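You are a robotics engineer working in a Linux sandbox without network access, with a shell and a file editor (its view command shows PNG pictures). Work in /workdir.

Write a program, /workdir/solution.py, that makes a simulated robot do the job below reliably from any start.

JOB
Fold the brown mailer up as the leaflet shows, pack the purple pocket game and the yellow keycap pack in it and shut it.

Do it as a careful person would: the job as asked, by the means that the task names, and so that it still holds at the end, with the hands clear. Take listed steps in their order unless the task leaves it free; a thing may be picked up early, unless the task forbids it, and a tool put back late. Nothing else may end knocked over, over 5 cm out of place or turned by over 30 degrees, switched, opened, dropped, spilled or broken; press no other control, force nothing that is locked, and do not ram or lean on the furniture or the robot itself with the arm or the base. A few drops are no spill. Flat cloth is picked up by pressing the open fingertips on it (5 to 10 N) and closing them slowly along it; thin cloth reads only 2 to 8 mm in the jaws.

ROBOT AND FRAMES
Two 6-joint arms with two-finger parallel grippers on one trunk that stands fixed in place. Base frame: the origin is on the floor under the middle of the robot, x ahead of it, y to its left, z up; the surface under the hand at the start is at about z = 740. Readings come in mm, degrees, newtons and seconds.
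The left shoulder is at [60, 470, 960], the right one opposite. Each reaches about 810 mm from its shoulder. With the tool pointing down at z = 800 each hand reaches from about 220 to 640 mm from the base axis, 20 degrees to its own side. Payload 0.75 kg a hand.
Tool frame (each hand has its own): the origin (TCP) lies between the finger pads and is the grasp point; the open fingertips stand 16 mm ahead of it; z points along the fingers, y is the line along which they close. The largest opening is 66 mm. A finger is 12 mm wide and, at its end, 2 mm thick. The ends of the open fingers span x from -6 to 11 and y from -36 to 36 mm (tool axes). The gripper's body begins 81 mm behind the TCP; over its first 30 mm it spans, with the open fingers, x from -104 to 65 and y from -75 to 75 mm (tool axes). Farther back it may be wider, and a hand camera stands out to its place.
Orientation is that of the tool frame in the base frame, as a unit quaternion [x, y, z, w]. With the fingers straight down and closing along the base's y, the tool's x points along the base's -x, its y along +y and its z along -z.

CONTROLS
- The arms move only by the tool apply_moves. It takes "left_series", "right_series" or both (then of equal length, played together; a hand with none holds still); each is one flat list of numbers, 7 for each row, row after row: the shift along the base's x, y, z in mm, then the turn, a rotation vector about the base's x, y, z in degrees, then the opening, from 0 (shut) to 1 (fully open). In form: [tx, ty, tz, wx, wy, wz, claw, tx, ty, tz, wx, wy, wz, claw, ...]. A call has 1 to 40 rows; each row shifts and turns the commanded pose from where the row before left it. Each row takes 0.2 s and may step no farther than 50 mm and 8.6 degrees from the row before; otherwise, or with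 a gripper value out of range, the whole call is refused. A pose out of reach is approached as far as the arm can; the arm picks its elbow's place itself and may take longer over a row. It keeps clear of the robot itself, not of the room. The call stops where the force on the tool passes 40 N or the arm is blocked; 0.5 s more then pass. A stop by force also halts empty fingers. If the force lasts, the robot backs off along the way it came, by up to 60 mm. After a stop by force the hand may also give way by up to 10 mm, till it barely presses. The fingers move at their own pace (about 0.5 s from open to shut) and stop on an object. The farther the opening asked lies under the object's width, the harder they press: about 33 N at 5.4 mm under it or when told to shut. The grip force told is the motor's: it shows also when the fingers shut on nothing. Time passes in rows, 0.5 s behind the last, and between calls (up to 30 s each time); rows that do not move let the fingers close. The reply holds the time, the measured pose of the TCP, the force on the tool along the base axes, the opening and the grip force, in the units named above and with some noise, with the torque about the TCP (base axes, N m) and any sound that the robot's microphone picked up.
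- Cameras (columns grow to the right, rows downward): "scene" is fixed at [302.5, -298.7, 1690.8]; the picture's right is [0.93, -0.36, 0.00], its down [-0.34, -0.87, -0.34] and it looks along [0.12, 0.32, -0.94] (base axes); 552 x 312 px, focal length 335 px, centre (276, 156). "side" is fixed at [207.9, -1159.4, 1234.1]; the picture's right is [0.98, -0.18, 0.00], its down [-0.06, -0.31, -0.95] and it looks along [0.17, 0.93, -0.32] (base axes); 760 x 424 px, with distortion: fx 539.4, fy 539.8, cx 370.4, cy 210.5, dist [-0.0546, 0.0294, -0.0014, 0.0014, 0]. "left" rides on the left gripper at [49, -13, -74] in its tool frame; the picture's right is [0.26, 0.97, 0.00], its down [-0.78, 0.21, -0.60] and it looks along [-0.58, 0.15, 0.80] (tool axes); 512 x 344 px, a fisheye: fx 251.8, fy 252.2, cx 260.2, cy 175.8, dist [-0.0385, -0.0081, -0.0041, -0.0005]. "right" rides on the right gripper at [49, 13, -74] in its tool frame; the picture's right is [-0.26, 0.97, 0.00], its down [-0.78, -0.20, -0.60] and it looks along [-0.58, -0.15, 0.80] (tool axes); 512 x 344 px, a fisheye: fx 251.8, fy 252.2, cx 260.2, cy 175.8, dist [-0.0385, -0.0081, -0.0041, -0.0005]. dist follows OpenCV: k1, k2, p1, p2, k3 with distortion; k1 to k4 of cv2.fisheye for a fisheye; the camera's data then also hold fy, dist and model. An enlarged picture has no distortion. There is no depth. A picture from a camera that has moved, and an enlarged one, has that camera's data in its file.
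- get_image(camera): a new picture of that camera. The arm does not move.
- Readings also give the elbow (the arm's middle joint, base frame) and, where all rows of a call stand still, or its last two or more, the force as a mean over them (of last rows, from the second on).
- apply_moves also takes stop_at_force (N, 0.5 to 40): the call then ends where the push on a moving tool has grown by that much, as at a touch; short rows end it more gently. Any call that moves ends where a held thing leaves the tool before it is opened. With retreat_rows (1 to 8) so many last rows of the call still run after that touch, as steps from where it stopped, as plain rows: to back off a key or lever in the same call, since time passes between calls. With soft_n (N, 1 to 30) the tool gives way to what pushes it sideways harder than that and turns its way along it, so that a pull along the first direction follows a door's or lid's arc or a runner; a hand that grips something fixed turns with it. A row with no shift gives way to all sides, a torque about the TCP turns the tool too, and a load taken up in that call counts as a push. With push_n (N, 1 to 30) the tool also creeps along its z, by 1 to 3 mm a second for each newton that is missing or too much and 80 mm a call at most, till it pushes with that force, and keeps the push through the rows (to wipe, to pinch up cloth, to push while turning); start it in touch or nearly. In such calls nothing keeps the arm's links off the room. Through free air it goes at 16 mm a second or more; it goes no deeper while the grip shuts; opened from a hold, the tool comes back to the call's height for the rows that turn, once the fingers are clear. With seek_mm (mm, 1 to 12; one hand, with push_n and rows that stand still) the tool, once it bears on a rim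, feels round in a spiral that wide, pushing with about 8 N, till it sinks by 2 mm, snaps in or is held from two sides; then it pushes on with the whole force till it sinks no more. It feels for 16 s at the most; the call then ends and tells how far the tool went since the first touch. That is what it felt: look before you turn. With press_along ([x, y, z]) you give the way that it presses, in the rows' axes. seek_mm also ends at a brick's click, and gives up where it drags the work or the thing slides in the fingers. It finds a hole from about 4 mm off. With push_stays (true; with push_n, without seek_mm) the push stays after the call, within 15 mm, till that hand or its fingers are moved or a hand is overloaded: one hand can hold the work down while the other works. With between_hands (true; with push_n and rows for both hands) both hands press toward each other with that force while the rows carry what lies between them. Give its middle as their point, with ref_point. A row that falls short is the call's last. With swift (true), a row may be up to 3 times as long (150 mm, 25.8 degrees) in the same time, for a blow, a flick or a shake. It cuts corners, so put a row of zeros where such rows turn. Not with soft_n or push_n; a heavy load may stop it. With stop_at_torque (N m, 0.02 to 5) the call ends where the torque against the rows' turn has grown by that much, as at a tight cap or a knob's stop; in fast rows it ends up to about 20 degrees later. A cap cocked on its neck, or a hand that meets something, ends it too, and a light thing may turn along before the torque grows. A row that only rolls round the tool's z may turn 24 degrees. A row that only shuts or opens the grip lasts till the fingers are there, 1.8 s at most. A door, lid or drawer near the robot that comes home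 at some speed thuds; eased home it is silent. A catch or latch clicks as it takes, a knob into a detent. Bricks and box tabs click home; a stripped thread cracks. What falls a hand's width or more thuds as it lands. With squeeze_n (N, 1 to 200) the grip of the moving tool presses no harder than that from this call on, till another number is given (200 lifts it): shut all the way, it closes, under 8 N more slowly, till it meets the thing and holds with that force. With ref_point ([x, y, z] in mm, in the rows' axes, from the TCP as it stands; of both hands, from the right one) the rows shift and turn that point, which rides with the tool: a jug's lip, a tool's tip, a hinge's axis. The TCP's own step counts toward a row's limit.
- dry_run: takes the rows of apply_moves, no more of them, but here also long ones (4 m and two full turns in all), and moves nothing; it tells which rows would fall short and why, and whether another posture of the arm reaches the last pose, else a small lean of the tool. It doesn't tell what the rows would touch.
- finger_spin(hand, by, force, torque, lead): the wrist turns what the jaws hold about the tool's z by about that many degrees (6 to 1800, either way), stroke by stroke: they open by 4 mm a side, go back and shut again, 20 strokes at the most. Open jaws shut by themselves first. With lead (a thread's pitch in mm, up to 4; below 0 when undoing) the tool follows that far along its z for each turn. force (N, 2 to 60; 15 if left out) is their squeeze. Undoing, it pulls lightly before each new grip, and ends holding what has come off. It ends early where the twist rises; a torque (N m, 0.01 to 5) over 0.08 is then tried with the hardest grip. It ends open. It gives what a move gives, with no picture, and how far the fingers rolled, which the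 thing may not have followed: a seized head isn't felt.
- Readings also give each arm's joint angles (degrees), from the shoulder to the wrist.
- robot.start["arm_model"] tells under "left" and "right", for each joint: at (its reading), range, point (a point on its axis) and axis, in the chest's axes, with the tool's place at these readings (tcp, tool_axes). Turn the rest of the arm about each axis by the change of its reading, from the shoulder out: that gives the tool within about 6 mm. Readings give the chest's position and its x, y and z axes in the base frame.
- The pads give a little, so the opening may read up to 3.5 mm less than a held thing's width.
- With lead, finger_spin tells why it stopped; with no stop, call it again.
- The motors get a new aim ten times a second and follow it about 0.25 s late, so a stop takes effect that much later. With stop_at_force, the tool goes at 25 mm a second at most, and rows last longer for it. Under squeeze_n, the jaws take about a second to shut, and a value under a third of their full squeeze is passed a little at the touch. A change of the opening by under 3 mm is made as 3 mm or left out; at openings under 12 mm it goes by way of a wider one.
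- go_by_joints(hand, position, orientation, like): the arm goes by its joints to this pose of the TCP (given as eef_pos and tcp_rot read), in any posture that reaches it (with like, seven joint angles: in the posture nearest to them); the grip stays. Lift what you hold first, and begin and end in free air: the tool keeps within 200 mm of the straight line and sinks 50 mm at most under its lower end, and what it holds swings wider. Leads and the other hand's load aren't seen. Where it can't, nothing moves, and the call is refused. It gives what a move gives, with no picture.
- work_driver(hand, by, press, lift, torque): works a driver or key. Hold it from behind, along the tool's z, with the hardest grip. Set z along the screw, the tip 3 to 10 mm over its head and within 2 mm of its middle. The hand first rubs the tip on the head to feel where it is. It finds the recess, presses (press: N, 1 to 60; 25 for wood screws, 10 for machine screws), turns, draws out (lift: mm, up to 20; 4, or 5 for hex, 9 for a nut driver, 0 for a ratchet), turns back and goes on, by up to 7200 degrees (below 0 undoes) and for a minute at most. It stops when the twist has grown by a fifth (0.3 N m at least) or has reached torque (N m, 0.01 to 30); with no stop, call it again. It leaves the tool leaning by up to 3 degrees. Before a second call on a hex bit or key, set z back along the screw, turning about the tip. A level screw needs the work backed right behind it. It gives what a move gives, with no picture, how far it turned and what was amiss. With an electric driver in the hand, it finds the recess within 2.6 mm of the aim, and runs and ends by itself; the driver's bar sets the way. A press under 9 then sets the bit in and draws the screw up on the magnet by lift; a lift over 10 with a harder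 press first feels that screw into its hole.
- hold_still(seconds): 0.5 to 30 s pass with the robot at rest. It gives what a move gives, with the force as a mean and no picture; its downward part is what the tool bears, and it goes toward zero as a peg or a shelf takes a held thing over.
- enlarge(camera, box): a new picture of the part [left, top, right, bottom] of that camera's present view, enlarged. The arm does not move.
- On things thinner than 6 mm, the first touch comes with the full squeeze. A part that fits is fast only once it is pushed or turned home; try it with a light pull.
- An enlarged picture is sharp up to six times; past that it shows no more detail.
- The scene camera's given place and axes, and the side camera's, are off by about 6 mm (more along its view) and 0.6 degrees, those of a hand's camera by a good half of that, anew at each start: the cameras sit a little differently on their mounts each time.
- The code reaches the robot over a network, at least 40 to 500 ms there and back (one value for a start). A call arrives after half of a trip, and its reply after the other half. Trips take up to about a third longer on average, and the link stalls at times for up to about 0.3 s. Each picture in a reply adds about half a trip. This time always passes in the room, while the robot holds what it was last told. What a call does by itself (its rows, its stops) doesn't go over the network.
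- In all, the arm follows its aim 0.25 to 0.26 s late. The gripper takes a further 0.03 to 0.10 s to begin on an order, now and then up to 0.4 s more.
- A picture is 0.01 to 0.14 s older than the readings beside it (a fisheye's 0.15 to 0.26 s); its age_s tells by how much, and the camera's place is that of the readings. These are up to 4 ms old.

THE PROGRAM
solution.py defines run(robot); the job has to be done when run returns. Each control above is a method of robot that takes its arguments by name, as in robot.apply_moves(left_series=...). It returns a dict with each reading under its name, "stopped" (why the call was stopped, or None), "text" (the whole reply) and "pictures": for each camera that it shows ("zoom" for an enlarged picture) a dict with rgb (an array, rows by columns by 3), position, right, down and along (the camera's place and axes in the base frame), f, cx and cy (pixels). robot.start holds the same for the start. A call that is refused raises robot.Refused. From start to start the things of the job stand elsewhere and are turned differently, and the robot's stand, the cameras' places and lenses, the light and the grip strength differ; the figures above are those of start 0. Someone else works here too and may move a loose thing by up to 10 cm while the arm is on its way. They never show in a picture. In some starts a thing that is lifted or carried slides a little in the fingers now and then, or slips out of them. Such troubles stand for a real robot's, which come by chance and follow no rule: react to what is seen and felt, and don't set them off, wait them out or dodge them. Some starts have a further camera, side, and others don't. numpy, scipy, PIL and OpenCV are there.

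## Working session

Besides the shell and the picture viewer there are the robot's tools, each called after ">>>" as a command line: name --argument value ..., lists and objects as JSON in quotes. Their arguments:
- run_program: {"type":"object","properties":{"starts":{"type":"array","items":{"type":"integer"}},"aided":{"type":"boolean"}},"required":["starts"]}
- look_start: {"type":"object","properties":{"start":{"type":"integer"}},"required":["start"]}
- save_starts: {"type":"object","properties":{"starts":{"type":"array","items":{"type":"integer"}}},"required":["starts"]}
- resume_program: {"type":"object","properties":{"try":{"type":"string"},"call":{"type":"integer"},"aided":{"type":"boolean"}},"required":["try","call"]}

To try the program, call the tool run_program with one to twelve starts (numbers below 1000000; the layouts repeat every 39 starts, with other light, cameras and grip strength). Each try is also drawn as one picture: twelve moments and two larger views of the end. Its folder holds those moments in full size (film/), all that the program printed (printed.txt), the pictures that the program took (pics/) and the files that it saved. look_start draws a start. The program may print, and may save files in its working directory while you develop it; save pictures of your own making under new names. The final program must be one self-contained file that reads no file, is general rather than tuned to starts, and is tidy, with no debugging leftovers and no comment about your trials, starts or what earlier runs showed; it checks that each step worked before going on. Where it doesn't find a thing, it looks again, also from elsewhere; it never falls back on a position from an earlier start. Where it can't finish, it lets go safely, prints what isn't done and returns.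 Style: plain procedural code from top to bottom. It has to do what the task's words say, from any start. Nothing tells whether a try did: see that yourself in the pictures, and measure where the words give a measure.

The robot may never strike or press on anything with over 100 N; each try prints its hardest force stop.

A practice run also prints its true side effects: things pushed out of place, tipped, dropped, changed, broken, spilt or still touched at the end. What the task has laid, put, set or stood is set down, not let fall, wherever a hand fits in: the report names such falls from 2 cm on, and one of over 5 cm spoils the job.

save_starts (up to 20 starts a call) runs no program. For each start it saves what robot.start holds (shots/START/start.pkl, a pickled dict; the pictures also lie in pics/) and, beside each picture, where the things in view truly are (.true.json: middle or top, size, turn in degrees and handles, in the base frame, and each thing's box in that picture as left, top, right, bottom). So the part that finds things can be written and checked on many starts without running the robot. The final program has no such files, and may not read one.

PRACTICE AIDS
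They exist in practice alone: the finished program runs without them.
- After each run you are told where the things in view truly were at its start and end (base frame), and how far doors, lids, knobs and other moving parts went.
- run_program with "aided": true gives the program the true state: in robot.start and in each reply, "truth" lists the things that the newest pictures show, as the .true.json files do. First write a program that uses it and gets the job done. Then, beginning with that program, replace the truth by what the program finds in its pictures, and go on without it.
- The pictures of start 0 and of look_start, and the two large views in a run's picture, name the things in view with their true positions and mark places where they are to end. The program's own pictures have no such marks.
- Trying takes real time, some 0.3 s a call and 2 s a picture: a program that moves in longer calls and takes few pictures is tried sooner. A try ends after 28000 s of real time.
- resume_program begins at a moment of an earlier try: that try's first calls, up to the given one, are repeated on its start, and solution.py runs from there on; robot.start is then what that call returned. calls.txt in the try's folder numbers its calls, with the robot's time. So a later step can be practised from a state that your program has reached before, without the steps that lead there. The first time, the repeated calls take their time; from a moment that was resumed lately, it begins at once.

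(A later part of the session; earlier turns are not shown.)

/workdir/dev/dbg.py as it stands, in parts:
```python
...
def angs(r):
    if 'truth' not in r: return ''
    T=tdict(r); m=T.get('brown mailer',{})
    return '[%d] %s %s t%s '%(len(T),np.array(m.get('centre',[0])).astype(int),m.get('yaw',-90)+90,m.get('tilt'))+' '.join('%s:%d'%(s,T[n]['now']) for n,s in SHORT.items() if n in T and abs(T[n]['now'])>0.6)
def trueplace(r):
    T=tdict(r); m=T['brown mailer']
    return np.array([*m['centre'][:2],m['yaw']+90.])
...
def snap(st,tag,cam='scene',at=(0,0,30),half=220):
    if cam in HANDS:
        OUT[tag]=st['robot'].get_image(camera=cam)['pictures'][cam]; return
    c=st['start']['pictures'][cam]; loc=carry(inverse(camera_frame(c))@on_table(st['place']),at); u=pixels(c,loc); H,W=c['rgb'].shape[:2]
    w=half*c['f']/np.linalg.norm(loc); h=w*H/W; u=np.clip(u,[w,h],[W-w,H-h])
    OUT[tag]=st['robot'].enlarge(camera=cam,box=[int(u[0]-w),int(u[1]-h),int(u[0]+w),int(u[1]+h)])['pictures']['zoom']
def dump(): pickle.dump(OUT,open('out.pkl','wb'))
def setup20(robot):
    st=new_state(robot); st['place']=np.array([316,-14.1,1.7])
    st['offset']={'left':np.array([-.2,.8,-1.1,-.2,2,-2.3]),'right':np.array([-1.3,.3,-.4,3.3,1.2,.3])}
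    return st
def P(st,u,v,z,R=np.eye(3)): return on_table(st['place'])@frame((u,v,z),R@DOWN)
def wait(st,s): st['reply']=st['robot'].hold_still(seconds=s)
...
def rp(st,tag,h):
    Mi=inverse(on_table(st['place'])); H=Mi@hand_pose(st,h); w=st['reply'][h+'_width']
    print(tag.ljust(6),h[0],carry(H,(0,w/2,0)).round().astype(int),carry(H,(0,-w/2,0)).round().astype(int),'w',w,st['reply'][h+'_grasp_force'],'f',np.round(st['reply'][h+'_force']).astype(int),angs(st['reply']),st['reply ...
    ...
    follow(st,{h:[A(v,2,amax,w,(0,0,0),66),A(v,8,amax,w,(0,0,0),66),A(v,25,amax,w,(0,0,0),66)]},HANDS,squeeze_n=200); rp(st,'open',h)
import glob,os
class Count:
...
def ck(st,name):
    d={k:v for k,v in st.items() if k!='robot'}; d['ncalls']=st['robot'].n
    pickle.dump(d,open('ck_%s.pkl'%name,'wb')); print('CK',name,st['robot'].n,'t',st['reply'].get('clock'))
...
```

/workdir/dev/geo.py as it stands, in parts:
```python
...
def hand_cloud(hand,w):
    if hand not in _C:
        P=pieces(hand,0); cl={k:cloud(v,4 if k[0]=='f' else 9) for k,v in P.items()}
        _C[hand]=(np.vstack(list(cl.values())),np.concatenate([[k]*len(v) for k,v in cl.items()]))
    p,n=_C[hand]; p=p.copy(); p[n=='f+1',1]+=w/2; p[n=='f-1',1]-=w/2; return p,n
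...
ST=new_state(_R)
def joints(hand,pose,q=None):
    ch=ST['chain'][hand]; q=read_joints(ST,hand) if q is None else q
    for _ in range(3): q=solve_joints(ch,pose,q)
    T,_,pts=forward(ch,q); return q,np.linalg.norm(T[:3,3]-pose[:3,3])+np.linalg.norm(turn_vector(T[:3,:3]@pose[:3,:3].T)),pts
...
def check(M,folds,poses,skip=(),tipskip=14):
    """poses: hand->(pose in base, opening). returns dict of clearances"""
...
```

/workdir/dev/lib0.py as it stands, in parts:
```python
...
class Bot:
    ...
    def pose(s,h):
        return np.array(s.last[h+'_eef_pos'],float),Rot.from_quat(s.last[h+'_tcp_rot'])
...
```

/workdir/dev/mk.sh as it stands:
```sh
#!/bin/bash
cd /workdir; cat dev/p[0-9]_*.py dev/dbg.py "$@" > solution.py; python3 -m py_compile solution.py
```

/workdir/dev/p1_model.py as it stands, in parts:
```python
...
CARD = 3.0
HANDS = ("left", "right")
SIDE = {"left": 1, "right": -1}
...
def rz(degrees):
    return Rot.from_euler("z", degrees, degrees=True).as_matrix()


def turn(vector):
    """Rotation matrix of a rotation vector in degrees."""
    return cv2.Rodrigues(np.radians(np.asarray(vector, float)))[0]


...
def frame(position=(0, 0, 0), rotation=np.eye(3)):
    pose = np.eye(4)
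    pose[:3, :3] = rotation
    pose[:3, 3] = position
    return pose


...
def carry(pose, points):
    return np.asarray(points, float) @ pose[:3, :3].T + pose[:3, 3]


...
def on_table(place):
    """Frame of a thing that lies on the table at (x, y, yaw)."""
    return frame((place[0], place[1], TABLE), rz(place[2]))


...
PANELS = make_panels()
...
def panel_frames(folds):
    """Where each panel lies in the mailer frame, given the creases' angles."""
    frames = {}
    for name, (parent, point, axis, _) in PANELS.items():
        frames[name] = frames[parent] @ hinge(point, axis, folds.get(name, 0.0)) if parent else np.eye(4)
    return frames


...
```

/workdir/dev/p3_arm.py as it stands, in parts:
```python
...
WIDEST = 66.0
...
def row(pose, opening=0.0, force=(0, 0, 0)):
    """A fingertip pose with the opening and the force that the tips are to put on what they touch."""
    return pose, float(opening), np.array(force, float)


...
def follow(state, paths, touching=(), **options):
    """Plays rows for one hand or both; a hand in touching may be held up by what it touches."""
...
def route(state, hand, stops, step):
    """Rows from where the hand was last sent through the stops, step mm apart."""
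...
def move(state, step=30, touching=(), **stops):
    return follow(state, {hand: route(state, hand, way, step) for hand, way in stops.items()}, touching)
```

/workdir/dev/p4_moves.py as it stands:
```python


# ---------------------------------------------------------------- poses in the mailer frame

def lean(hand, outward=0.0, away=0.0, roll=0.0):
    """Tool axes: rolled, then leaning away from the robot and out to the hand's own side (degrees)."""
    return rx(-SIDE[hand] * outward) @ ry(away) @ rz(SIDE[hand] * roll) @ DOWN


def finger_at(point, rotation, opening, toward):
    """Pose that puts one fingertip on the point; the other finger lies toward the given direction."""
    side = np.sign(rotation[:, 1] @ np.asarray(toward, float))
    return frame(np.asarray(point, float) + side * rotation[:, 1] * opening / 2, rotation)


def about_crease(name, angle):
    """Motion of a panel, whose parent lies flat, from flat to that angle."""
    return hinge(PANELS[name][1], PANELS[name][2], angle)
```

>>> run_program --starts '[20]' --aided true

```text
start 20: the program ran to its end; ended at 334 s after 39 calls; force stops 0; side effects: mailer back is still touched; picture: runs/018_start20/film.png
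truly, at the start (base frame, mm): brown mailer middle [316.0, -14.0, 741.0], turned -88.0 degrees; purple pocket game middle [437.0, 232.0, 748.0], turned 35.0 degrees; brown mailer inside top [320.0, -14.0, 743.0], turned -88.0 degrees; yellow keycap pack middle [402.0, -379.0, 748.0], turned -41.0 degrees; brown mailer left outer wall middle [313.0, 98.0, 741.0], turned to -0.0 degrees (shut 90.0, open 0.0); brown mailer left wall top middle [312.0, 130.0, 741.0], turned to 0.0 degrees (shut 90.0, open 0.0); brown mailer left inner wall middle [311.0, 161.0, 741.0], turned to 0.0 degrees (shut 90.0, open 0.0); brown mailer left back ear middle [392.0, 91.0, 741.0], turned to 0.0 degrees (shut 90.0, open 0.0); brown mailer right inner wall middle [321.0, -189.0, 741.0], turned to 0.0 degrees (shut 90.0, open 0.0); brown mailer left front ear middle [233.0, 86.0, 741.0], turned to -0.0 degrees (shut 90.0, open 0.0); brown mailer right wall top middle [320.0, -158.0, 741.0], turned to 0.0 degrees (shut 90.0, open 0.0); brown mailer right back ear middle [399.0, -115.0, 741.0], turned to 0.0 degrees (shut 90.0, open 0.0); brown mailer back wall middle [397.0, -12.0, 741.0], turned to -0.0 degrees (shut 90.0, open 0.0); brown mailer left lid wing middle [474.0, 83.0, 741.0], turned to 0.0 degrees (shut 90.0, open 0.0); brown mailer right outer wall middle [319.0, -126.0, 741.0], turned to -0.0 degrees (shut 90.0, open 0.0); brown mailer right lid wing middle [480.0, -102.0, 741.0], turned to 0.0 degrees (shut 90.0, open 0.0)
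truly, at the end (base frame, mm): brown mailer middle [315.0, -14.0, 742.0], turned -88.0 degrees; purple pocket game middle [437.0, 232.0, 748.0], turned 35.0 degrees; brown mailer inside top [319.0, -13.0, 743.0], turned -88.0 degrees; yellow keycap pack middle [402.0, -379.0, 748.0], turned -41.0 degrees; brown mailer right back ear middle [398.0, -100.0, 762.0], turned to 65.6 degrees (shut 90.0, open 0.0); brown mailer left back ear middle [391.0, 92.0, 742.0], turned to 0.2 degrees (shut 90.0, open 0.0); brown mailer back wall middle [396.0, -10.0, 741.0], turned to 0.0 degrees (shut 90.0, open 0.0); brown mailer left lid wing middle [472.0, 85.0, 742.0], turned to 0.2 degrees (shut 90.0, open 0.0); brown mailer left outer wall middle [311.0, 98.0, 742.0], turned to 0.0 degrees (shut 90.0, open 0.0); brown mailer right outer wall middle [320.0, -125.0, 742.0], turned to -0.0 degrees (shut 90.0, open 0.0); brown mailer right lid wing middle [480.0, -100.0, 742.0], turned to 0.2 degrees (shut 90.0, open 0.0); brown mailer right wall top middle [321.0, -157.0, 742.0], turned to -0.0 degrees (shut 90.0, open 0.0); brown mailer lid middle [476.0, -7.0, 741.0], turned to 0.0 degrees (shut 90.0, open 0.0); brown mailer left wall top middle [310.0, 130.0, 742.0], turned to -0.0 degrees (shut 90.0, open 0.0); brown mailer right inner wall middle [322.0, -189.0, 742.0], turned to -0.0 degrees (shut 90.0, open 0.0); brown mailer left inner wall middle [308.0, 161.0, 742.0], turned to -0.0 degrees (shut 90.0, open 0.0)
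truly, parts that move: brown mailer left outer wall turns from 90 (shut) to 0 (open) degrees: -0 at the start, -0 to -0 on the way, 0 at the end; brown mailer left wall top turns from 90 (shut) to 0 (open) degrees: 0 at the start, 0 to 0 on the way, -0 at the end; brown mailer left inner wall turns from 90 (shut) to 0 (open) degrees: 0 at the start, 0 to 0 on the way, -0 at the end; brown mailer left back ear turns from 90 (shut) to 0 (open) degrees: 0 at the start, 0 to 0.2 on the way, 0.2 at the end; brown mailer right inner wall turns from 90 (shut) to 0 (open) degrees: 0 at the start, 0 to 0 on the way, -0 at the end; brown mailer left front ear turns from 90 (shut) to 0 (open) degrees: -0 at the start, -0 to -0 on the way, 0 at the end; brown mailer right wall top turns from 90 (shut) to 0 (open) degrees: 0 at the start, 0 to 0 on the way, -0 at the end; brown mailer right back ear turns from 90 (shut) to 0 (open) degrees: 0 at the start, 0 to 111.4 on the way, 65.6 at the end
hold   l [74 56  1] [74 56  1] w 0.0 17.2 f [ 2 -2 12] [16] [316 -14 742] 2.0 t0  
shut   r [ 75 -74   1] [  75 -127   -1] w 53.0 3.7 f [2 1 6] [16] [316 -14 742] 2.0 t0  
hook   r [ 76 -76   2] [  76 -117   28] w 49.0 4.1 f [ 1  4 10] [16] [316 -14 742] 2.0 t0 rbe:37 
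open   r [ 75 -72  15] [  75 -126   52] w 65.9 0.0 f [ 1  0 -2] [16] [316 -14 742] 2.0 t0 rbe:13 
low    r [  77 -104   41] [  77 -136    2] w 50.0 0.1 f [-1 -1  0] [16] [316 -14 742] 2.0 t0 rbe:13 
in     r [ 76 -92  43] [  76 -123    4] w 50.0 0.0 f [-2 -1  1] [16] [316 -14 742] 2.0 t0 rbe:13 
60     r [ 76 -60  57] [ 76 -98  24] w 50.4 0.3 f [ 4  1 -1] [16] [316 -14 742] 2.0 t0 rbe:54 
CK a 15 t 38.5
rbe:108 rbe:55 45.6
rbe:109 rbe:63 58.3
rbe:109 rbe:63 76.0
rbe:109 rbe:64 98.7
rbe:109 rbe:64 136.4
rbe:109 rbe:65 204.8
rbe:110 rbe:65 334.1
```

```bash
cd /workdir
cat > dev/t.py <<'EOF'
exec(open('/workdir/dev/geo.py').read())
h='left'; o='right'; s=1
def wingpose(folds,g,up=172,d=22): return panel_frames(folds)[h+' wing']@frame((up,s*(72.3+d),1.5),rz(-s*g)@lean(h,90))
for xB in (240,340):
  for g in (0,15):
    print('xB',xB,'g',g); q=None; q2=None
    for th,lam,ph,x in ((0,0,42,xB),(20,0,35,xB),(45,0,20,xB),(70,0,5,xB),(90,0,0,xB),(90,0,0,385),(120,-10,0,385),(152,-20,-5,385),(152,-40,0,385)):
        M=on_table((x,0,0)); F={'back':th,'lid':lam,h+' wing':ph}; T=M@wingpose(F,g)
        H=M@frame((0,-137,3),lean(o,47,0,-90))
        q,err,_=joints(h,T,q); c=check(M,F,{h:(T,3),o:(H,60)},skip=(h+' wing',))
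        print(th,lam,q.round().astype(int),round(err,1),'tab',c['l table'],'beam',c['l beam'],c['l near'][:1],'| R',c['r ik'],c['r q'],c['r table'],c['r beam'],c['r near'][:1],'maxx',carry(T,hand_cloud(h,3)[0])[:,0].max().round()-x)
print(ST['chain']['left']['range'])
EOF
python3 dev/t.py
```

```text
xB 240 g 0
0 0 [ 32  41 104  84  39 -40] 0.0 tab 19 beam 169 [] | R 0.0 [44, 31, 140, 127, 41, -170] 6 0 [] maxx 302.0
20 0 [ 34  34 117 117  40 -84] 0.0 tab 42 beam 135 [(36, 'lid', 'f-1')] | R 0.0 [44, 31, 140, 127, 41, -170] 6 0 [(29, 'right back ear', 'f-1')] maxx 266.0
45 0 [  34   35  127  134   63 -124] 0.0 tab 52 beam 107 [(36, 'lid', 'f-1')] | R 0.0 [44, 31, 140, 127, 41, -170] 6 0 [(27, 'right back ear', 'f-1')] maxx 210.0
70 0 [  32   39  128  126   81 -150] 0.0 tab 57 beam 76 [(36, 'lid', 'f-1')] | R 0.0 [44, 31, 140, 127, 41, -170] 6 0 [(24, 'right back ear', 'f-1')] maxx 159.0
90 0 [  34   38  132  123   84 -171] 1.3 tab 56 beam 42 [(36, 'lid', 'f+1')] | R 0.0 [44, 31, 140, 127, 41, -170] 6 0 [(19, 'right back ear', 'f-1')] maxx 126.0
90 0 [  23   47  103  110   79 -152] 0.0 tab 56 beam 186 [(36, 'lid', 'f+1')] | R 0.0 [28, 39, 115, 90, 40, -142] 6 133 [(19, 'right back ear', 'f-1')] maxx 127.0
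120 -10 [  25   44  111  108   79 -171] 8.3 tab 41 beam 134 [(36, 'lid', 'f+1')] | R 0.0 [28, 39, 115, 90, 40, -142] 6 133 [(15, 'right back ear', 'f-1')] maxx 78.0
152 -20 [  27   42  108   90   70 -171] 29.6 tab 17 beam 102 [(36, 'lid', 'f+1')] | R 0.0 [28, 39, 115, 90, 40, -142] 6 133 [(15, 'right back ear', 'f-1')] maxx 36.0
152 -40 [  26   46  112  106   78 -171] 15.0 tab 17 beam 110 [(36, 'lid', 'f+1')] | R 0.0 [28, 39, 115, 90, 40, -142] 6 133 [(15, 'right back ear', 'f-1')] maxx 54.0
xB 240 g 15
0 0 [ 29  48  89  65  56 -23] 0.0 tab 18 beam 193 [] | R 0.0 [44, 31, 140, 127, 41, -170] 6 0 [] maxx 339.0
20 0 [ 31  37 106  83  45 -55] 0.0 tab 52 beam 159 [(33, 'lid', 'f-1')] | R 0.0 [44, 31, 140, 127, 41, -170] 6 0 [(29, 'right back ear', 'f-1')] maxx 300.0
45 0 [  31   32  120  108   52 -103] 0.0 tab 71 beam 126 [(33, 'lid', 'f-1')] | R 0.0 [44, 31, 140, 127, 41, -170] 6 0 [(27, 'right back ear', 'f-1')] maxx 237.0
70 0 [  32   30  126  113   64 -137] 0.0 tab 80 beam 97 [(34, 'lid', 'f-1')] | R 0.0 [44, 31, 140, 127, 41, -170] 6 0 [(24, 'right back ear', 'f-1')] maxx 168.0
90 0 [  36   27  134  120   65 -163] 0.0 tab 80 beam 54 [(34, 'lid', 'f+1')] | R 0.0 [44, 31, 140, 127, 41, -170] 6 0 [(19, 'right back ear', 'f-1')] maxx 126.0
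90 0 [  24   39  105  100   64 -143] 0.0 tab 80 beam 189 [(34, 'lid', 'f+1')] | R 0.0 [28, 39, 115, 90, 40, -142] 6 133 [(19, 'right back ear', 'f-1')] maxx 127.0
120 -10 [  28   34  118  111   62 -171] 3.9 tab 64 beam 129 [(34, 'lid', 'f+1')] | R 0.0 [28, 39, 115, 90, 40, -142] 6 133 [(15, 'right back ear', 'f-1')] maxx 70.0
152 -20 [  32   32  117   95   52 -171] 25.7 tab 36 beam 89 [(34, 'lid', 'f+1')] | R 0.0 [28, 39, 115, 90, 40, -142] 6 133 [(15, 'right back ear', 'f-1')] maxx 18.0
152 -40 [  29   36  119  109   61 -171] 10.4 tab 40 beam 100 [(34, 'lid', 'f+1')] | R 0.0 [28, 39, 115, 90, 40, -142] 6 133 [(15, 'right back ear', 'f-1')] maxx 45.0
xB 340 g 0
0 0 [ 26  53  78  66  47 -21] 0.0 tab 19 beam 269 [] | R 0.0 [32, 35, 124, 101, 39, -151] 6 88 [] maxx 302.0
20 0 [ 27  43  95  95  40 -63] 0.0 tab 42 beam 235 [(36, 'lid', 'f-1')] | R 0.0 [32, 35, 124, 101, 39, -151] 6 88 [(29, 'right back ear', 'f-1')] maxx 266.0
45 0 [  26   42  107  119   58 -110] 0.0 tab 52 beam 204 [(36, 'lid', 'f-1')] | R 0.0 [32, 35, 124, 101, 39, -151] 6 88 [(27, 'right back ear', 'f-1')] maxx 210.0
70 0 [  24   45  108  116   76 -136] 0.0 tab 57 beam 172 [(36, 'lid', 'f-1')] | R 0.0 [32, 35, 124, 101, 39, -151] 6 88 [(24, 'right back ear', 'f-1')] maxx 159.0
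90 0 [  26   44  113  114   80 -159] 0.0 tab 56 beam 141 [(36, 'lid', 'f+1')] | R 0.0 [32, 35, 124, 101, 39, -151] 6 88 [(19, 'right back ear', 'f-1')] maxx 126.0
90 0 [  23   47  103  110   79 -152] 0.0 tab 56 beam 186 [(36, 'lid', 'f+1')] | R 0.0 [28, 39, 115, 90, 40, -142] 6 133 [(19, 'right back ear', 'f-1')] maxx 127.0
120 -10 [  25   44  111  108   79 -171] 8.3 tab 41 beam 134 [(36, 'lid', 'f+1')] | R 0.0 [28, 39, 115, 90, 40, -142] 6 133 [(15, 'right back ear', 'f-1')] maxx 78.0
152 -20 [  27   42  108   90   70 -171] 29.6 tab 17 beam 102 [(36, 'lid', 'f+1')] | R 0.0 [28, 39, 115, 90, 40, -142] 6 133 [(15, 'right back ear', 'f-1')] maxx 36.0
152 -40 [  26   46  112  106   78 -171] 15.0 tab 17 beam 110 [(36, 'lid', 'f+1')] | R 0.0 [28, 39, 115, 90, 40, -142] 6 133 [(15, 'right back ear', 'f-1')] maxx 54.0
xB 340 g 15
0 0 [24 63 56 55 69 -8] 0.0 tab 18 beam 293 [] | R 0.0 [32, 35, 124, 101, 39, -151] 6 88 [] maxx 339.0
20 0 [ 25  49  80  68  53 -38] 0.0 tab 52 beam 259 [(33, 'lid', 'f-1')] | R 0.0 [32, 35, 124, 101, 39, -151] 6 88 [(29, 'right back ear', 'f-1')] maxx 300.0
45 0 [ 24  41  98  93  54 -87] 0.0 tab 71 beam 225 [(33, 'lid', 'f-1')] | R 0.0 [32, 35, 124, 101, 39, -151] 6 88 [(27, 'right back ear', 'f-1')] maxx 237.0
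70 0 [  24   39  105  100   63 -123] 0.0 tab 80 beam 188 [(34, 'lid', 'f-1')] | R 0.0 [32, 35, 124, 101, 39, -151] 6 88 [(24, 'right back ear', 'f-1')] maxx 168.0
90 0 [  27   34  115  106   64 -149] 0.0 tab 80 beam 145 [(34, 'lid', 'f+1')] | R 0.0 [32, 35, 124, 101, 39, -151] 6 88 [(19, 'right back ear', 'f-1')] maxx 126.0
90 0 [  24   39  105  100   64 -143] 0.0 tab 80 beam 189 [(34, 'lid', 'f+1')] | R 0.0 [28, 39, 115, 90, 40, -142] 6 133 [(19, 'right back ear', 'f-1')] maxx 127.0
120 -10 [  28   34  118  111   62 -171] 3.9 tab 64 beam 129 [(34, 'lid', 'f+1')] | R 0.0 [28, 39, 115, 90, 40, -142] 6 133 [(15, 'right back ear', 'f-1')] maxx 70.0
152 -20 [  32   32  117   95   52 -171] 25.7 tab 36 beam 89 [(34, 'lid', 'f+1')] | R 0.0 [28, 39, 115, 90, 40, -142] 6 133 [(15, 'right back ear', 'f-1')] maxx 18.0
152 -40 [  29   36  119  109   61 -171] 10.4 tab 40 beam 100 [(34, 'lid', 'f+1')] | R 0.0 [28, 39, 115, 90, 40, -142] 6 133 [(15, 'right back ear', 'f-1')] maxx 45.0
[[-175.  175.]
 [-104.   70.]
 [   2.  178.]
 [-175.  175.]
 [-105.  126.]
 [-175.  175.]]
```

```bash
cd /workdir/dev; cat >> p4_moves.py <<'EOF'


def shifted(pose, shift):
    return frame(pose[:3, 3] + np.asarray(shift, float), pose[:3, :3])


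def at(state, pose, opening=0.0, force=(0, 0, 0)):
    """A row whose pose and force are given in the mailer frame."""
    mailer = on_table(state["place"])
    return row(mailer @ pose, opening, mailer[:3, :3] @ np.asarray(force, float))


def steps(*keys, count=6):
    """Values in between the given tuples of numbers."""
    return [value for a, b in zip(keys, keys[1:]) for value in np.linspace(a, b, count + 1)[1:]]


def rest(state, seconds):
    state["reply"] = state["robot"].hold_still(seconds=seconds)


def press_down(state, hand, pose, opening, force):
    """Sets the fingertips down from just above the pose and presses there."""
    path = route(state, hand, [at(state, shifted(pose, (0, 0, 8)), opening)], 8)
    state["last"][hand] = path[-1]
    path += route(state, hand, [at(state, pose, opening)], 3)
    path += [at(state, pose, opening, (0, 0, -force * part)) for part in (0.3, 0.65, 1)]
    return follow(state, {hand: path}, HANDS)


def hook_pose(name, spot, rotation, angle, opening):
    """The inner finger stands on the spot; the hand is turned about it like the panel."""
    axis = PANELS[name][2]
    return finger_at((*spot, CARD - 1), turn(axis * angle) @ rotation, opening, np.cross([0, 0, 1], axis))


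def hook(state, hand, name, edge, rotation, angle, gap=6.0, opening=WIDEST):
    """Raises a flat panel: one fingertip pins the card by the crease, the other lifts the free edge."""
    outward = np.cross([0, 0, 1], PANELS[name][2])[:2]
    spot = np.array(edge) + outward * (gap - opening)
    flat = hook_pose(name, spot, rotation, -1.9, opening)
    move(state, **{hand: [at(state, shifted(flat, (0, 0, 30)), opening)]})
    press_down(state, hand, flat, opening, 12)
    follow(state, {hand: [at(state, flat, opening - 25, (0, 0, -12))] * 4}, HANDS, squeeze_n=5)
    width = state["reply"][hand + "_width"]
    rp(state, 'shut', hand)
    spot = spot + outward * (opening - width) / 2
    poses = [hook_pose(name, spot, rotation, a, width) for a, in steps((-1.9,), (angle,), count=10)]
    follow(state, {hand: [at(state, pose, opening - 30, (0, 0, -8)) for pose in poses]}, HANDS)
    rest(state, 4)
    rp(state, 'hook', hand)
    path = [at(state, shifted(poses[-1], (0, 0, up)), WIDEST) for up in (0, 0, 6, 20, 35)]
    follow(state, {hand: path}, HANDS, squeeze_n=200)
    rp(state, 'open', hand)


def wing_grip(hand, back, lid, wing, reach):
    """Jaws astride the hand's own lid wing, with the tips that far from its crease."""
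    grip = frame((168, SIDE[hand] * (72.3 + reach), CARD / 2), rz(-SIDE[hand] * 8) @ lean(hand, 90))
    return panel_frames({"back": back, "lid": lid, hand + " wing": wing})[hand + " wing"] @ grip
EOF
cat > e9.py <<'EOF'
def run(robot):
    robot=Count(robot); st=setup20(robot); p=lambda *a: P(st,*a)
    try:
        move(st,left=[row(p(0,420,260))],right=[row(p(0,-420,260))]); robot.get_image(camera='scene')
        h='left'; o='right'; s=1
        H=frame((0,-s*136,2),lean(o,33,0,90))
        move(st,right=[at(st,shifted(H,(0,-60,120)),60),at(st,shifted(H,(0,0,30)),60)]); press_down(st,o,H,60,15); rp(st,'hold',o)
        move(st,left=[at(st,frame((150,150,150),lean(h,0,15)),66)])
        hook(st,h,h+' wing',(171,s*119.5),lean(h,0,15),32,gap=7,opening=62)
        ck(st,'a')
        G=lambda b,l,w,d,op,F=(0,0,0): at(st,wing_grip(h,b,l,w,d),op,F)
        move(st,15,left=[at(st,shifted(wing_grip(h,0,0,43,65),(0,0,20)),50),G(0,0,43,62,50)]); 
        follow(st,{h:[G(0,0,43,d,op) for d,op in steps((62,50),(36,44),(22,16),count=5)]},HANDS); rp(st,'fork',h)
        follow(st,{h:[G(0,0,43,22,0)]*4},HANDS,squeeze_n=20); rp(st,'pinch',h); snap(st,'pinch','side',(100,50,30))
        ck(st,'b')
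        for a,b in (((0,0,43),(30,0,30)),((30,0,30),(60,0,10)),((60,0,10),(90,0,0))):
            follow(st,{h:[G(*k,22,0) for k in steps(a,b)]},HANDS); rp(st,'up',h)
        snap(st,'up','side',(50,0,80)); ck(st,'c')
        P0=st['place'].copy(); L=[];R=[]
        for x,N in steps((316,15),(316,6),count=2)+steps((316,6),(385,6),count=12):
            st['place']=np.array([x,P0[1],P0[2]]); L.append(G(90,0,0,22,0)); R.append(at(st,H,60,(0.45*N*(x>316),0,-N)))
        L+=L[-1:]*2; R+=[at(st,H,60,(0,0,-6)),at(st,H,60,(0,0,-15))]
        follow(st,{h:L,o:R},HANDS); rp(st,'drag',h); rp(st,'drag',o); ck(st,'d')
        for a,b in (((90,0,0),(110,-15,0)),((110,-15,0),(130,-32,0)),((130,-32,0),(152,-52,0))):
            follow(st,{h:[G(*k,22,0) for k in steps(a,b)]},HANDS); rp(st,'over',h)
        snap(st,'over','side',(0,0,60)); wait(st,4)
        follow(st,{h:[G(*k,22,0) for k in steps((152,-52,0),(90,-25,0),count=10)]},HANDS); rp(st,'back',h)
        follow(st,{h:[G(90,-25,0,d,30) for d in (22,22,22,35,50,70)]},HANDS,squeeze_n=200); rp(st,'free',h); snap(st,'free','side',(50,0,80))
        ck(st,'e')
    finally: dump()
EOF
cd /workdir; bash dev/mk.sh dev/e9.py
```

```text
(no output)
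```

>>> run_program --starts '[20]' --aided true

```text
start 20: the program crashed; ended at 14 s after 5 calls; force stops 0; side effects: mailer right side is still touched; picture: runs/019_start20/film.png
truly, at the start (base frame, mm): brown mailer middle [316.0, -14.0, 741.0], turned -88.0 degrees; purple pocket game middle [437.0, 232.0, 748.0], turned 35.0 degrees; brown mailer inside top [320.0, -14.0, 743.0], turned -88.0 degrees; yellow keycap pack middle [402.0, -379.0, 748.0], turned -41.0 degrees; brown mailer left outer wall middle [313.0, 98.0, 741.0], turned to -0.0 degrees (shut 90.0, open 0.0); brown mailer left wall top middle [312.0, 130.0, 741.0], turned to 0.0 degrees (shut 90.0, open 0.0); brown mailer left inner wall middle [311.0, 161.0, 741.0], turned to 0.0 degrees (shut 90.0, open 0.0); brown mailer left back ear middle [392.0, 91.0, 741.0], turned to 0.0 degrees (shut 90.0, open 0.0); brown mailer right inner wall middle [321.0, -189.0, 741.0], turned to 0.0 degrees (shut 90.0, open 0.0); brown mailer left front ear middle [233.0, 86.0, 741.0], turned to -0.0 degrees (shut 90.0, open 0.0); brown mailer right wall top middle [320.0, -158.0, 741.0], turned to 0.0 degrees (shut 90.0, open 0.0); brown mailer right back ear middle [399.0, -115.0, 741.0], turned to 0.0 degrees (shut 90.0, open 0.0); brown mailer back wall middle [397.0, -12.0, 741.0], turned to -0.0 degrees (shut 90.0, open 0.0); brown mailer left lid wing middle [474.0, 83.0, 741.0], turned to 0.0 degrees (shut 90.0, open 0.0); brown mailer right outer wall middle [319.0, -126.0, 741.0], turned to -0.0 degrees (shut 90.0, open 0.0); brown mailer right lid wing middle [480.0, -102.0, 741.0], turned to 0.0 degrees (shut 90.0, open 0.0)
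truly, at the end (base frame, mm): brown mailer middle [317.0, -13.0, 742.0], turned -88.0 degrees; purple pocket game middle [437.0, 232.0, 748.0], turned 35.0 degrees; brown mailer inside top [321.0, -13.0, 743.0], turned -88.0 degrees; yellow keycap pack middle [402.0, -379.0, 748.0], turned -41.0 degrees; brown mailer right wall top middle [321.0, -157.0, 741.0], turned to 1.3 degrees (shut 90.0, open 0.0); brown mailer right inner wall middle [322.0, -189.0, 742.0], turned to -0.0 degrees (shut 90.0, open 0.0); brown mailer right outer wall middle [320.0, -125.0, 741.0], turned to -0.1 degrees (shut 90.0, open 0.0); brown mailer right back ear middle [399.0, -114.0, 742.0], turned to 0.0 degrees (shut 90.0, open 0.0); brown mailer right front ear middle [240.0, -119.0, 742.0], turned to 0.0 degrees (shut 90.0, open 0.0); brown mailer back wall middle [398.0, -11.0, 742.0], turned to -0.0 degrees (shut 90.0, open 0.0); brown mailer front wall middle [236.0, -16.0, 742.0], turned to 0.0 degrees (shut 90.0, open 0.0); brown mailer right lid wing middle [480.0, -101.0, 742.0], turned to -0.0 degrees (shut 90.0, open 0.0); brown mailer left lid wing middle [475.0, 84.0, 742.0], turned to 0.0 degrees (shut 90.0, open 0.0); brown mailer left back ear middle [393.0, 92.0, 742.0], turned to 0.0 degrees (shut 90.0, open 0.0); brown mailer lid middle [477.0, -9.0, 742.0], turned to -0.0 degrees (shut 90.0, open 0.0); brown mailer left wall top middle [312.0, 130.0, 742.0], turned to -0.0 degrees (shut 90.0, open 0.0)
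truly, parts that move: brown mailer left outer wall turns from 90 (shut) to 0 (open) degrees: -0 at the start, -0 to -0 on the way, 0 at the end; brown mailer left wall top turns from 90 (shut) to 0 (open) degrees: 0 at the start, 0 to 0 on the way, -0 at the end; brown mailer left inner wall turns from 90 (shut) to 0 (open) degrees: 0 at the start, 0 to 0 on the way, 0 at the end; brown mailer left back ear turns from 90 (shut) to 0 (open) degrees: 0 at the start, 0 to 0 on the way, 0 at the end; brown mailer right inner wall turns from 90 (shut) to 0 (open) degrees: 0 at the start, 0 to 0 on the way, -0 at the end; brown mailer left front ear turns from 90 (shut) to 0 (open) degrees: -0 at the start, -0 to -0 on the way, 0 at the end; brown mailer right wall top turns from 90 (shut) to 0 (open) degrees: 0 at the start, 0 to 1.3 on the way, 1.3 at the end; brown mailer right back ear turns from 90 (shut) to 0 (open) degrees: 0 at the start, 0 to 0 on the way, 0 at the end
hold   r [  31 -134    3] [ -28 -134    2] w 59.7 1.0 f [ 2  1 17] [16] [317 -13 742] 2.0 t0 rt:1 
Traceback (most recent call last):
  File "solution.py", line 648, in run
    hook(st,h,h+' wing',(171,s*119.5),lean(h,0,15),32,gap=7,opening=62)
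    ~~~~^^^^^^^^^^^^^^^^^^^^^^^^^^^^^^^^^^^^^^^^^^^^^^^^^^^^^^^^^^^^^^^
TypeError: hook() got an unexpected keyword argument 'gap'
```

```bash
cd /workdir/dev; python3 - <<'EOF'
s=open('dbg.py').read()
i=s.index('def hook('); j=s.index('import glob,os')
open('dbg.py','w').write(s[:i]+s[j:])
s=open('e9.py').read().replace('lean(h,0,15)','lean(h,0,-15)')
open('e9.py','w').write(s)
EOF
cd /workdir; bash dev/mk.sh dev/e9.py
```

```text
(no output)
```

>>> run_program --starts '[20]' --aided true

```text
start 20: the program ran to its end; ended at 71 s after 28 calls; force stops 0; side effects: mailer right side is still touched; mailer right roll is still touched; picture: runs/020_start20/film.png
truly, at the start (base frame, mm): brown mailer middle [316.0, -14.0, 741.0], turned -88.0 degrees; purple pocket game middle [437.0, 232.0, 748.0], turned 35.0 degrees; brown mailer inside top [320.0, -14.0, 743.0], turned -88.0 degrees; yellow keycap pack middle [402.0, -379.0, 748.0], turned -41.0 degrees; brown mailer left outer wall middle [313.0, 98.0, 741.0], turned to -0.0 degrees (shut 90.0, open 0.0); brown mailer left wall top middle [312.0, 130.0, 741.0], turned to 0.0 degrees (shut 90.0, open 0.0); brown mailer left inner wall middle [311.0, 161.0, 741.0], turned to 0.0 degrees (shut 90.0, open 0.0); brown mailer left back ear middle [392.0, 91.0, 741.0], turned to 0.0 degrees (shut 90.0, open 0.0); brown mailer right inner wall middle [321.0, -189.0, 741.0], turned to 0.0 degrees (shut 90.0, open 0.0); brown mailer left front ear middle [233.0, 86.0, 741.0], turned to -0.0 degrees (shut 90.0, open 0.0); brown mailer right wall top middle [320.0, -158.0, 741.0], turned to 0.0 degrees (shut 90.0, open 0.0); brown mailer right back ear middle [399.0, -115.0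, 741.0], turned to 0.0 degrees (shut 90.0, open 0.0); brown mailer back wall middle [397.0, -12.0, 741.0], turned to -0.0 degrees (shut 90.0, open 0.0); brown mailer left lid wing middle [474.0, 83.0, 741.0], turned to 0.0 degrees (shut 90.0, open 0.0); brown mailer right outer wall middle [319.0, -126.0, 741.0], turned to -0.0 degrees (shut 90.0, open 0.0); brown mailer right lid wing middle [480.0, -102.0, 741.0], turned to 0.0 degrees (shut 90.0, open 0.0)
truly, at the end (base frame, mm): brown mailer middle [379.0, -16.0, 742.0], turned -88.0 degrees; purple pocket game middle [437.0, 232.0, 748.0], turned 35.0 degrees; brown mailer inside top [383.0, -16.0, 743.0], turned -88.0 degrees; yellow keycap pack middle [402.0, -379.0, 748.0], turned -41.0 degrees; brown mailer right wall top middle [385.0, -159.0, 741.0], turned to 0.9 degrees (shut 90.0, open 0.0); brown mailer right inner wall middle [386.0, -191.0, 742.0], turned to -0.0 degrees (shut 90.0, open 0.0); brown mailer right outer wall middle [383.0, -128.0, 741.0], turned to -0.1 degrees (shut 90.0, open 0.0); brown mailer right back ear middle [463.0, -115.0, 742.0], turned to 0.0 degrees (shut 90.0, open 0.0); brown mailer right front ear middle [304.0, -122.0, 742.0], turned to 0.0 degrees (shut 90.0, open 0.0); brown mailer left back ear middle [454.0, 90.0, 742.0], turned to 0.4 degrees (shut 90.0, open 0.0); brown mailer left wall top middle [373.0, 128.0, 742.0], turned to 0.0 degrees (shut 90.0, open 0.0); brown mailer left inner wall middle [371.0, 159.0, 742.0], turned to -0.0 degrees (shut 90.0, open 0.0); brown mailer left outer wall middle [374.0, 96.0, 742.0], turned to 0.0 degrees (shut 90.0, open 0.0); brown mailer left lid wing middle [536.0, 84.0, 743.0], turned to 4.4 degrees (shut 90.0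, open 0.0); brown mailer right lid wing middle [543.0, -102.0, 742.0], turned to 0.0 degrees (shut 90.0, open 0.0); brown mailer back wall middle [460.0, -12.0, 742.0], turned to -0.0 degrees (shut 90.0, open 0.0)
truly, parts that move: brown mailer left outer wall turns from 90 (shut) to 0 (open) degrees: -0 at the start, -0 to 0.3 on the way, 0 at the end; brown mailer left wall top turns from 90 (shut) to 0 (open) degrees: 0 at the start, 0 to 0 on the way, 0 at the end; brown mailer left inner wall turns from 90 (shut) to 0 (open) degrees: 0 at the start, 0 to 0 on the way, -0 at the end; brown mailer left back ear turns from 90 (shut) to 0 (open) degrees: 0 at the start, 0 to 0.5 on the way, 0.4 at the end; brown mailer right inner wall turns from 90 (shut) to 0 (open) degrees: 0 at the start, 0 to 0 on the way, -0 at the end; brown mailer left front ear turns from 90 (shut) to 0 (open) degrees: -0 at the start, -0 to -0 on the way, 0 at the end; brown mailer right wall top turns from 90 (shut) to 0 (open) degrees: 0 at the start, 0 to 1.4 on the way, 0.9 at the end; brown mailer right back ear turns from 90 (shut) to 0 (open) degrees: 0 at the start, 0 to 0 on the way, 0 at the end
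hold   r [  31 -135    3] [ -29 -135    2] w 59.7 1.0 f [-1  2 16] [16] [317 -13 742] 2.0 t0 rt:1 
shut   l [169 120   1] [170  65   4] w 55.3 4.9 f [ 9 -9 10] [16] [317 -14 742] 2.0 t0 rt:1 
hook   l [165 104  17] [163  75   4] w 31.5 0.1 f [  5 -10   5] [16] [316 -14 742] 2.0 t0 lw:4 rt:1 
open   l [170 120  70] [168  61  41] w 65.9 0.0 f [1 0 1] [16] [318 -14 742] 1.0 t0 lw:4 rt:1 
CK a 11 t 31.8
fork   l [168  94  10] [168  83  22] w 16.1 0.0 f [ 1  0 -1] [16] [318 -14 742] 1.0 t0 lw:4 rt:1 
pinch  l [167  88  16] [167  88  16] w 0.0 15.9 f [-2  1  0] [16] [318 -14 742] 1.0 t0 lw:4 rt:1 
CK b 15 t 41.3
up     l [145  91  65] [145  91  65] w 0.0 16.3 f [ 1 -2 -1] [16] [318 -14 742] 1.0 t0 lw:4 rt:1 
up     l [104  94 102] [104  94 102] w 0.0 16.2 f [-2  1 -1] [16] [318 -14 742] 1.0 t0 lw:4 rt:1 
up     l [ 51  94 115] [ 51  94 115] w 0.0 16.0 f [ 0  0 -1] [16] [318 -14 742] 1.0 t0 lw:4 rt:1 
CK c 19 t 48.7
drag   l [ 51  95 116] [ 51  95 116] w 0.0 15.9 f [-2  0  0] [16] [379 -16 742] 3.0 t0 lw:4 rt:0 
drag   r [  34 -139    2] [ -26 -138    2] w 59.9 0.3 f [ 2 -4 16] [16] [379 -16 742] 3.0 t0 lw:4 rt:0 
CK d 20 t 53.2
over   l [ 26  94 112] [ 26  94 112] w 0.0 16.3 f [ 1  0 -1] [16] [379 -16 742] 2.0 t0 rt:0 
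over   l [  4  94 101] [  4  94 101] w 0.0 16.3 f [-1  0 -1] [16] [379 -16 742] 2.0 t0 rt:0 
over   l [-10  95  84] [-10  95  84] w 0.0 16.2 f [-3  2 -1] [16] [379 -16 742] 2.0 t0 rt:0 
back   l [ 74  94 110] [ 74  94 110] w 0.0 16.3 f [-1  0 -1] [16] [379 -16 742] 2.0 t0 lw:4 rt:0 
free   l [ 88 142 104] [ 61 142 117] w 30.0 0.0 f [ 0  1 -1] [16] [379 -16 742] 2.0 t0 lw:4 rt:0 
CK e 28 t 70.6
```

```bash
cd /workdir/dev; python3 - <<'EOF'
s=open('p4_moves.py').read()
i=s.index('def hook('); j=s.index('def wing_grip')
s=s[:i]+'''def hook(state, hand, name, edge, rotation, angle, gap=6.0, opening=WIDEST, squeeze=6, push=5, down=12):
    """Raises a flat panel: one fingertip pins the card by the crease, the other lifts the free edge."""
    outward = np.cross([0, 0, 1], PANELS[name][2])
    spot = np.array(edge) + outward[:2] * (gap - opening)
    flat = hook_pose(name, spot, rotation, -1.9, opening)
    move(state, **{hand: [at(state, shifted(flat, (0, 0, 30)), opening)]})
    press_down(state, hand, flat, opening, down)
    force = np.array([0, 0, -down]) - push * outward
    follow(state, {hand: [at(state, shifted(flat, -outward * gap / 2 * part), 15, force + (1 - part) * push * outward)
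                          for part in (0, 0.3, 0.6, 1, 1)]}, HANDS, squeeze_n=squeeze)
    width = state["reply"][hand + "_width"]
    rp(state, 'shut', hand)
    poses = [hook_pose(name, spot, rotation, a, width) for a, in steps((-1.9,), (angle,), count=10)]
    follow(state, {hand: [at(state, pose, 15, force + [0, 0, down / 3]) for pose in poses]}, HANDS)
    a = angs(state['reply']).split('t0')[-1], state["reply"][hand + "_width"]
    rest(state, 4)
    rp(state, 'hook', hand)
    path = [at(state, shifted(poses[-1], (0, 0, up)), WIDEST) for up in (0, 0, 6, 20, 35)]
    follow(state, {hand: path}, HANDS, squeeze_n=200)
    print('    before hold', a, 'rest', angs(state['reply']))


'''+s[j:]
open('p4_moves.py','w').write(s)
EOF
cat > e10.py <<'EOF'
def run(robot):
    robot=Count(robot); st=setup20(robot); p=lambda *a: P(st,*a)
    try:
        move(st,left=[row(p(0,420,260))],right=[row(p(0,-420,260))]); robot.get_image(camera='scene')
        for h,n,u,e,l,kw in (('left','wing',171,119.5,-15,{}),('left','back ear',76,127.7,-15,dict(squeeze=10,down=18)),('left','inner',0,201.7,0,dict(squeeze=8,down=15)),
            ('right','wing',171,119.5,0,{}),('right','back ear',76,127.7,0,dict(squeeze=10,down=18)),('right','inner',0,201.7,0,{})):
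            s=SIDE[h]; move(st,**{h:[at(st,frame((u,s*(e-27),110),lean(h,0,l)),66)]})
            print(h,n,l,kw); hook(st,h,h+' '+n,(u,s*e),lean(h,0,l),42,**kw); st['place']=trueplace(st['reply']); 
            move(st,**{h:[at(st,frame((u,s*(e-27),130),lean(h,0,l)),66)]})
            if n=='inner': move(st,**{h:[row(p(0,s*420,260))]})
    finally: dump()
EOF
cd /workdir; bash dev/mk.sh dev/e10.py
```

```text
(no output)
```

>>> run_program --starts '[20]' --aided true

```text
start 20: the program ran to its end; ended at 143 s after 52 calls; force stops 0; side effects: none; picture: runs/021_start20/film.png
truly, at the start (base frame, mm): brown mailer middle [316.0, -14.0, 741.0], turned -88.0 degrees; purple pocket game middle [437.0, 232.0, 748.0], turned 35.0 degrees; brown mailer inside top [320.0, -14.0, 743.0], turned -88.0 degrees; yellow keycap pack middle [402.0, -379.0, 748.0], turned -41.0 degrees; brown mailer left outer wall middle [313.0, 98.0, 741.0], turned to -0.0 degrees (shut 90.0, open 0.0); brown mailer left wall top middle [312.0, 130.0, 741.0], turned to 0.0 degrees (shut 90.0, open 0.0); brown mailer left inner wall middle [311.0, 161.0, 741.0], turned to 0.0 degrees (shut 90.0, open 0.0); brown mailer left back ear middle [392.0, 91.0, 741.0], turned to 0.0 degrees (shut 90.0, open 0.0); brown mailer right inner wall middle [321.0, -189.0, 741.0], turned to 0.0 degrees (shut 90.0, open 0.0); brown mailer left front ear middle [233.0, 86.0, 741.0], turned to -0.0 degrees (shut 90.0, open 0.0); brown mailer right wall top middle [320.0, -158.0, 741.0], turned to 0.0 degrees (shut 90.0, open 0.0); brown mailer right back ear middle [399.0, -115.0, 741.0], turned to 0.0 degrees (shut 90.0, open 0.0); brown mailer back wall middle [397.0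, -12.0, 741.0], turned to -0.0 degrees (shut 90.0, open 0.0); brown mailer left lid wing middle [474.0, 83.0, 741.0], turned to 0.0 degrees (shut 90.0, open 0.0); brown mailer right outer wall middle [319.0, -126.0, 741.0], turned to -0.0 degrees (shut 90.0, open 0.0); brown mailer right lid wing middle [480.0, -102.0, 741.0], turned to 0.0 degrees (shut 90.0, open 0.0)
truly, at the end (base frame, mm): brown mailer middle [295.0, -3.0, 742.0], turned -89.0 degrees; purple pocket game middle [437.0, 232.0, 748.0], turned 35.0 degrees; brown mailer inside top [299.0, -3.0, 743.0], turned -89.0 degrees; yellow keycap pack middle [402.0, -379.0, 748.0], turned -41.0 degrees; brown mailer left inner wall middle [291.0, 171.0, 749.0], turned to 16.5 degrees (shut 90.0, open 0.0); brown mailer left wall top middle [292.0, 141.0, 742.0], turned to -0.8 degrees (shut 90.0, open 0.0); brown mailer right inner wall middle [299.0, -178.0, 742.0], turned to 0.5 degrees (shut 90.0, open 0.0); brown mailer left outer wall middle [292.0, 109.0, 742.0], turned to 0.1 degrees (shut 90.0, open 0.0); brown mailer left back ear middle [372.0, 102.0, 745.0], turned to 9.3 degrees (shut 90.0, open 0.0); brown mailer right wall top middle [299.0, -146.0, 742.0], turned to -0.4 degrees (shut 90.0, open 0.0); brown mailer left front ear middle [213.0, 98.0, 742.0], turned to 0.1 degrees (shut 90.0, open 0.0); brown mailer left lid wing middle [454.0, 94.0, 743.0], turned to 5.4 degrees (shut 90.0, open 0.0); brown mailer right outer wall middle [298.0, -115.0, 742.0], turned to 0.0 degrees (shut 90.0, open 0.0); brown mailer right back ear middle [377.0, -103.0, 743.0], turned to 3.9 degrees (shut 90.0, open 0.0); brown mailer right front ear middle [218.0, -107.0, 742.0], turned to 0.1 degrees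 (shut 90.0, open 0.0)
truly, parts that move: brown mailer left outer wall turns from 90 (shut) to 0 (open) degrees: -0 at the start, -0.1 to 0.2 on the way, 0.1 at the end; brown mailer left wall top turns from 90 (shut) to 0 (open) degrees: 0 at the start, -0.8 to 4.9 on the way, -0.8 at the end; brown mailer left inner wall turns from 90 (shut) to 0 (open) degrees: 0 at the start, 0 to 37 on the way, 16.5 at the end; brown mailer left back ear turns from 90 (shut) to 0 (open) degrees: 0 at the start, 0 to 11.2 on the way, 9.3 at the end; brown mailer right inner wall turns from 90 (shut) to 0 (open) degrees: 0 at the start, 0 to 0.5 on the way, 0.5 at the end; brown mailer left front ear turns from 90 (shut) to 0 (open) degrees: -0 at the start, -0 to 0.1 on the way, 0.1 at the end; brown mailer right wall top turns from 90 (shut) to 0 (open) degrees: 0 at the start, -0.4 to 0.3 on the way, -0.4 at the end; brown mailer right back ear turns from 90 (shut) to 0 (open) degrees: 0 at the start, 0 to 3.9 on the way, 3.9 at the end
left wing -15 {}
shut   l [161 103   2] [160  46   4] w 57.4 3.7 f [ 4  2 12] [16] [305 -26 742] 0.0 t0  
hook   l [147  66  16] [145  54  10] w 14.2 0.2 f [-3  4  0] [16] [295 -33 742] 1.0 t0 lw:5 
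    before hold (' lw:5', 26.4) rest [16] [308 -29 742] 1.0 t0 lw:5
left back ear -15 {'squeeze': 10, 'down': 18}
shut   l [ 71 119   1] [70 62  4] w 58.0 8.4 f [ 5  3 15] [16] [301 -35 742] 0.0 t0 lw:5 
hook   l [60 79 16] [59 66  8] w 14.8 0.0 f [-2  2  1] [16] [294 -46 742] -1.0 t0 lbe:11 lw:5 
    before hold (' lbe:11 lw:5', 25.5) rest [16] [309 -45 742] 0.0 t0 lbe:9 lw:5
left inner 0 {'squeeze': 8, 'down': 15}
shut   l [ -4 189  -1] [ -5 135   2] w 54.3 6.4 f [ 4  1 12] [16] [304 -56 742] -1.0 t0 lbe:9 lw:5 
hook   l [ -5 166  36] [ -6 126   3] w 51.9 6.1 f [-2  5  7] [16] [303 -67 742] -1.0 t0 lbe:9 lt:4 li:36 lw:5 
    before hold (' lbe:9 lt:4 li:37 lw:5', 51.9) rest [16] [305 -58 742] -2.0 t0 lbe:9 lt:0 li:16 lw:5
right wing 0 {}
shut   r [162 -47   1] [ 164 -104   -1] w 57.8 4.5 f [ 3 -3  7] [16] [295 -46 742] -1.0 t0 lbe:9 lw:5 
hook   r [152 -53   8] [153 -67  16] w 16.3 0.1 f [-4 -5  0] [16] [289 -39 742] -1.0 t0 lbe:9 lw:5 rw:1 
    before hold (' lbe:9 lw:5 rw:1', 19.4) rest [16] [299 -40 742] -1.0 t0 lbe:9 lw:5 rw:1
right back ear 0 {'squeeze': 10, 'down': 18}
shut   r [ 70 -64   1] [  71 -121   -1] w 57.4 8.3 f [ 5 -4 15] [16] [294 -35 742] 0.0 t0 lbe:9 lw:5 rw:1 
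hook   r [ 64 -66   4] [ 65 -77  13] w 14.4 0.0 f [0 1 0] [16] [290 -23 742] 0.0 t0 lbe:9 lw:5 rbe:3 rw:1 
    before hold (' lbe:9 lw:5 rbe:3 rw:1', 14.4) rest [16] [298 -14 742] 0.0 t0 lbe:9 lw:5 rbe:3 rw:1
right inner 0 {}
shut   r [  -5 -137    1] [  -4 -192   -1] w 55.5 6.3 f [ 2 -2  7] [16] [293  -5 742] 1.0 t0 lbe:9 rbe:3 rw:1 
hook   r [  -7 -141    9] [  -6 -153   19] w 16.1 0.0 f [-2 -3  0] [16] [293   0 742] 0.0 t0 lbe:9 rbe:3 rw:1 
    before hold (' lbe:9 rbe:3 rw:1', 16.1) rest [16] [295  -3 742] 1.0 t0 lbe:9 rbe:3 rw:1
```

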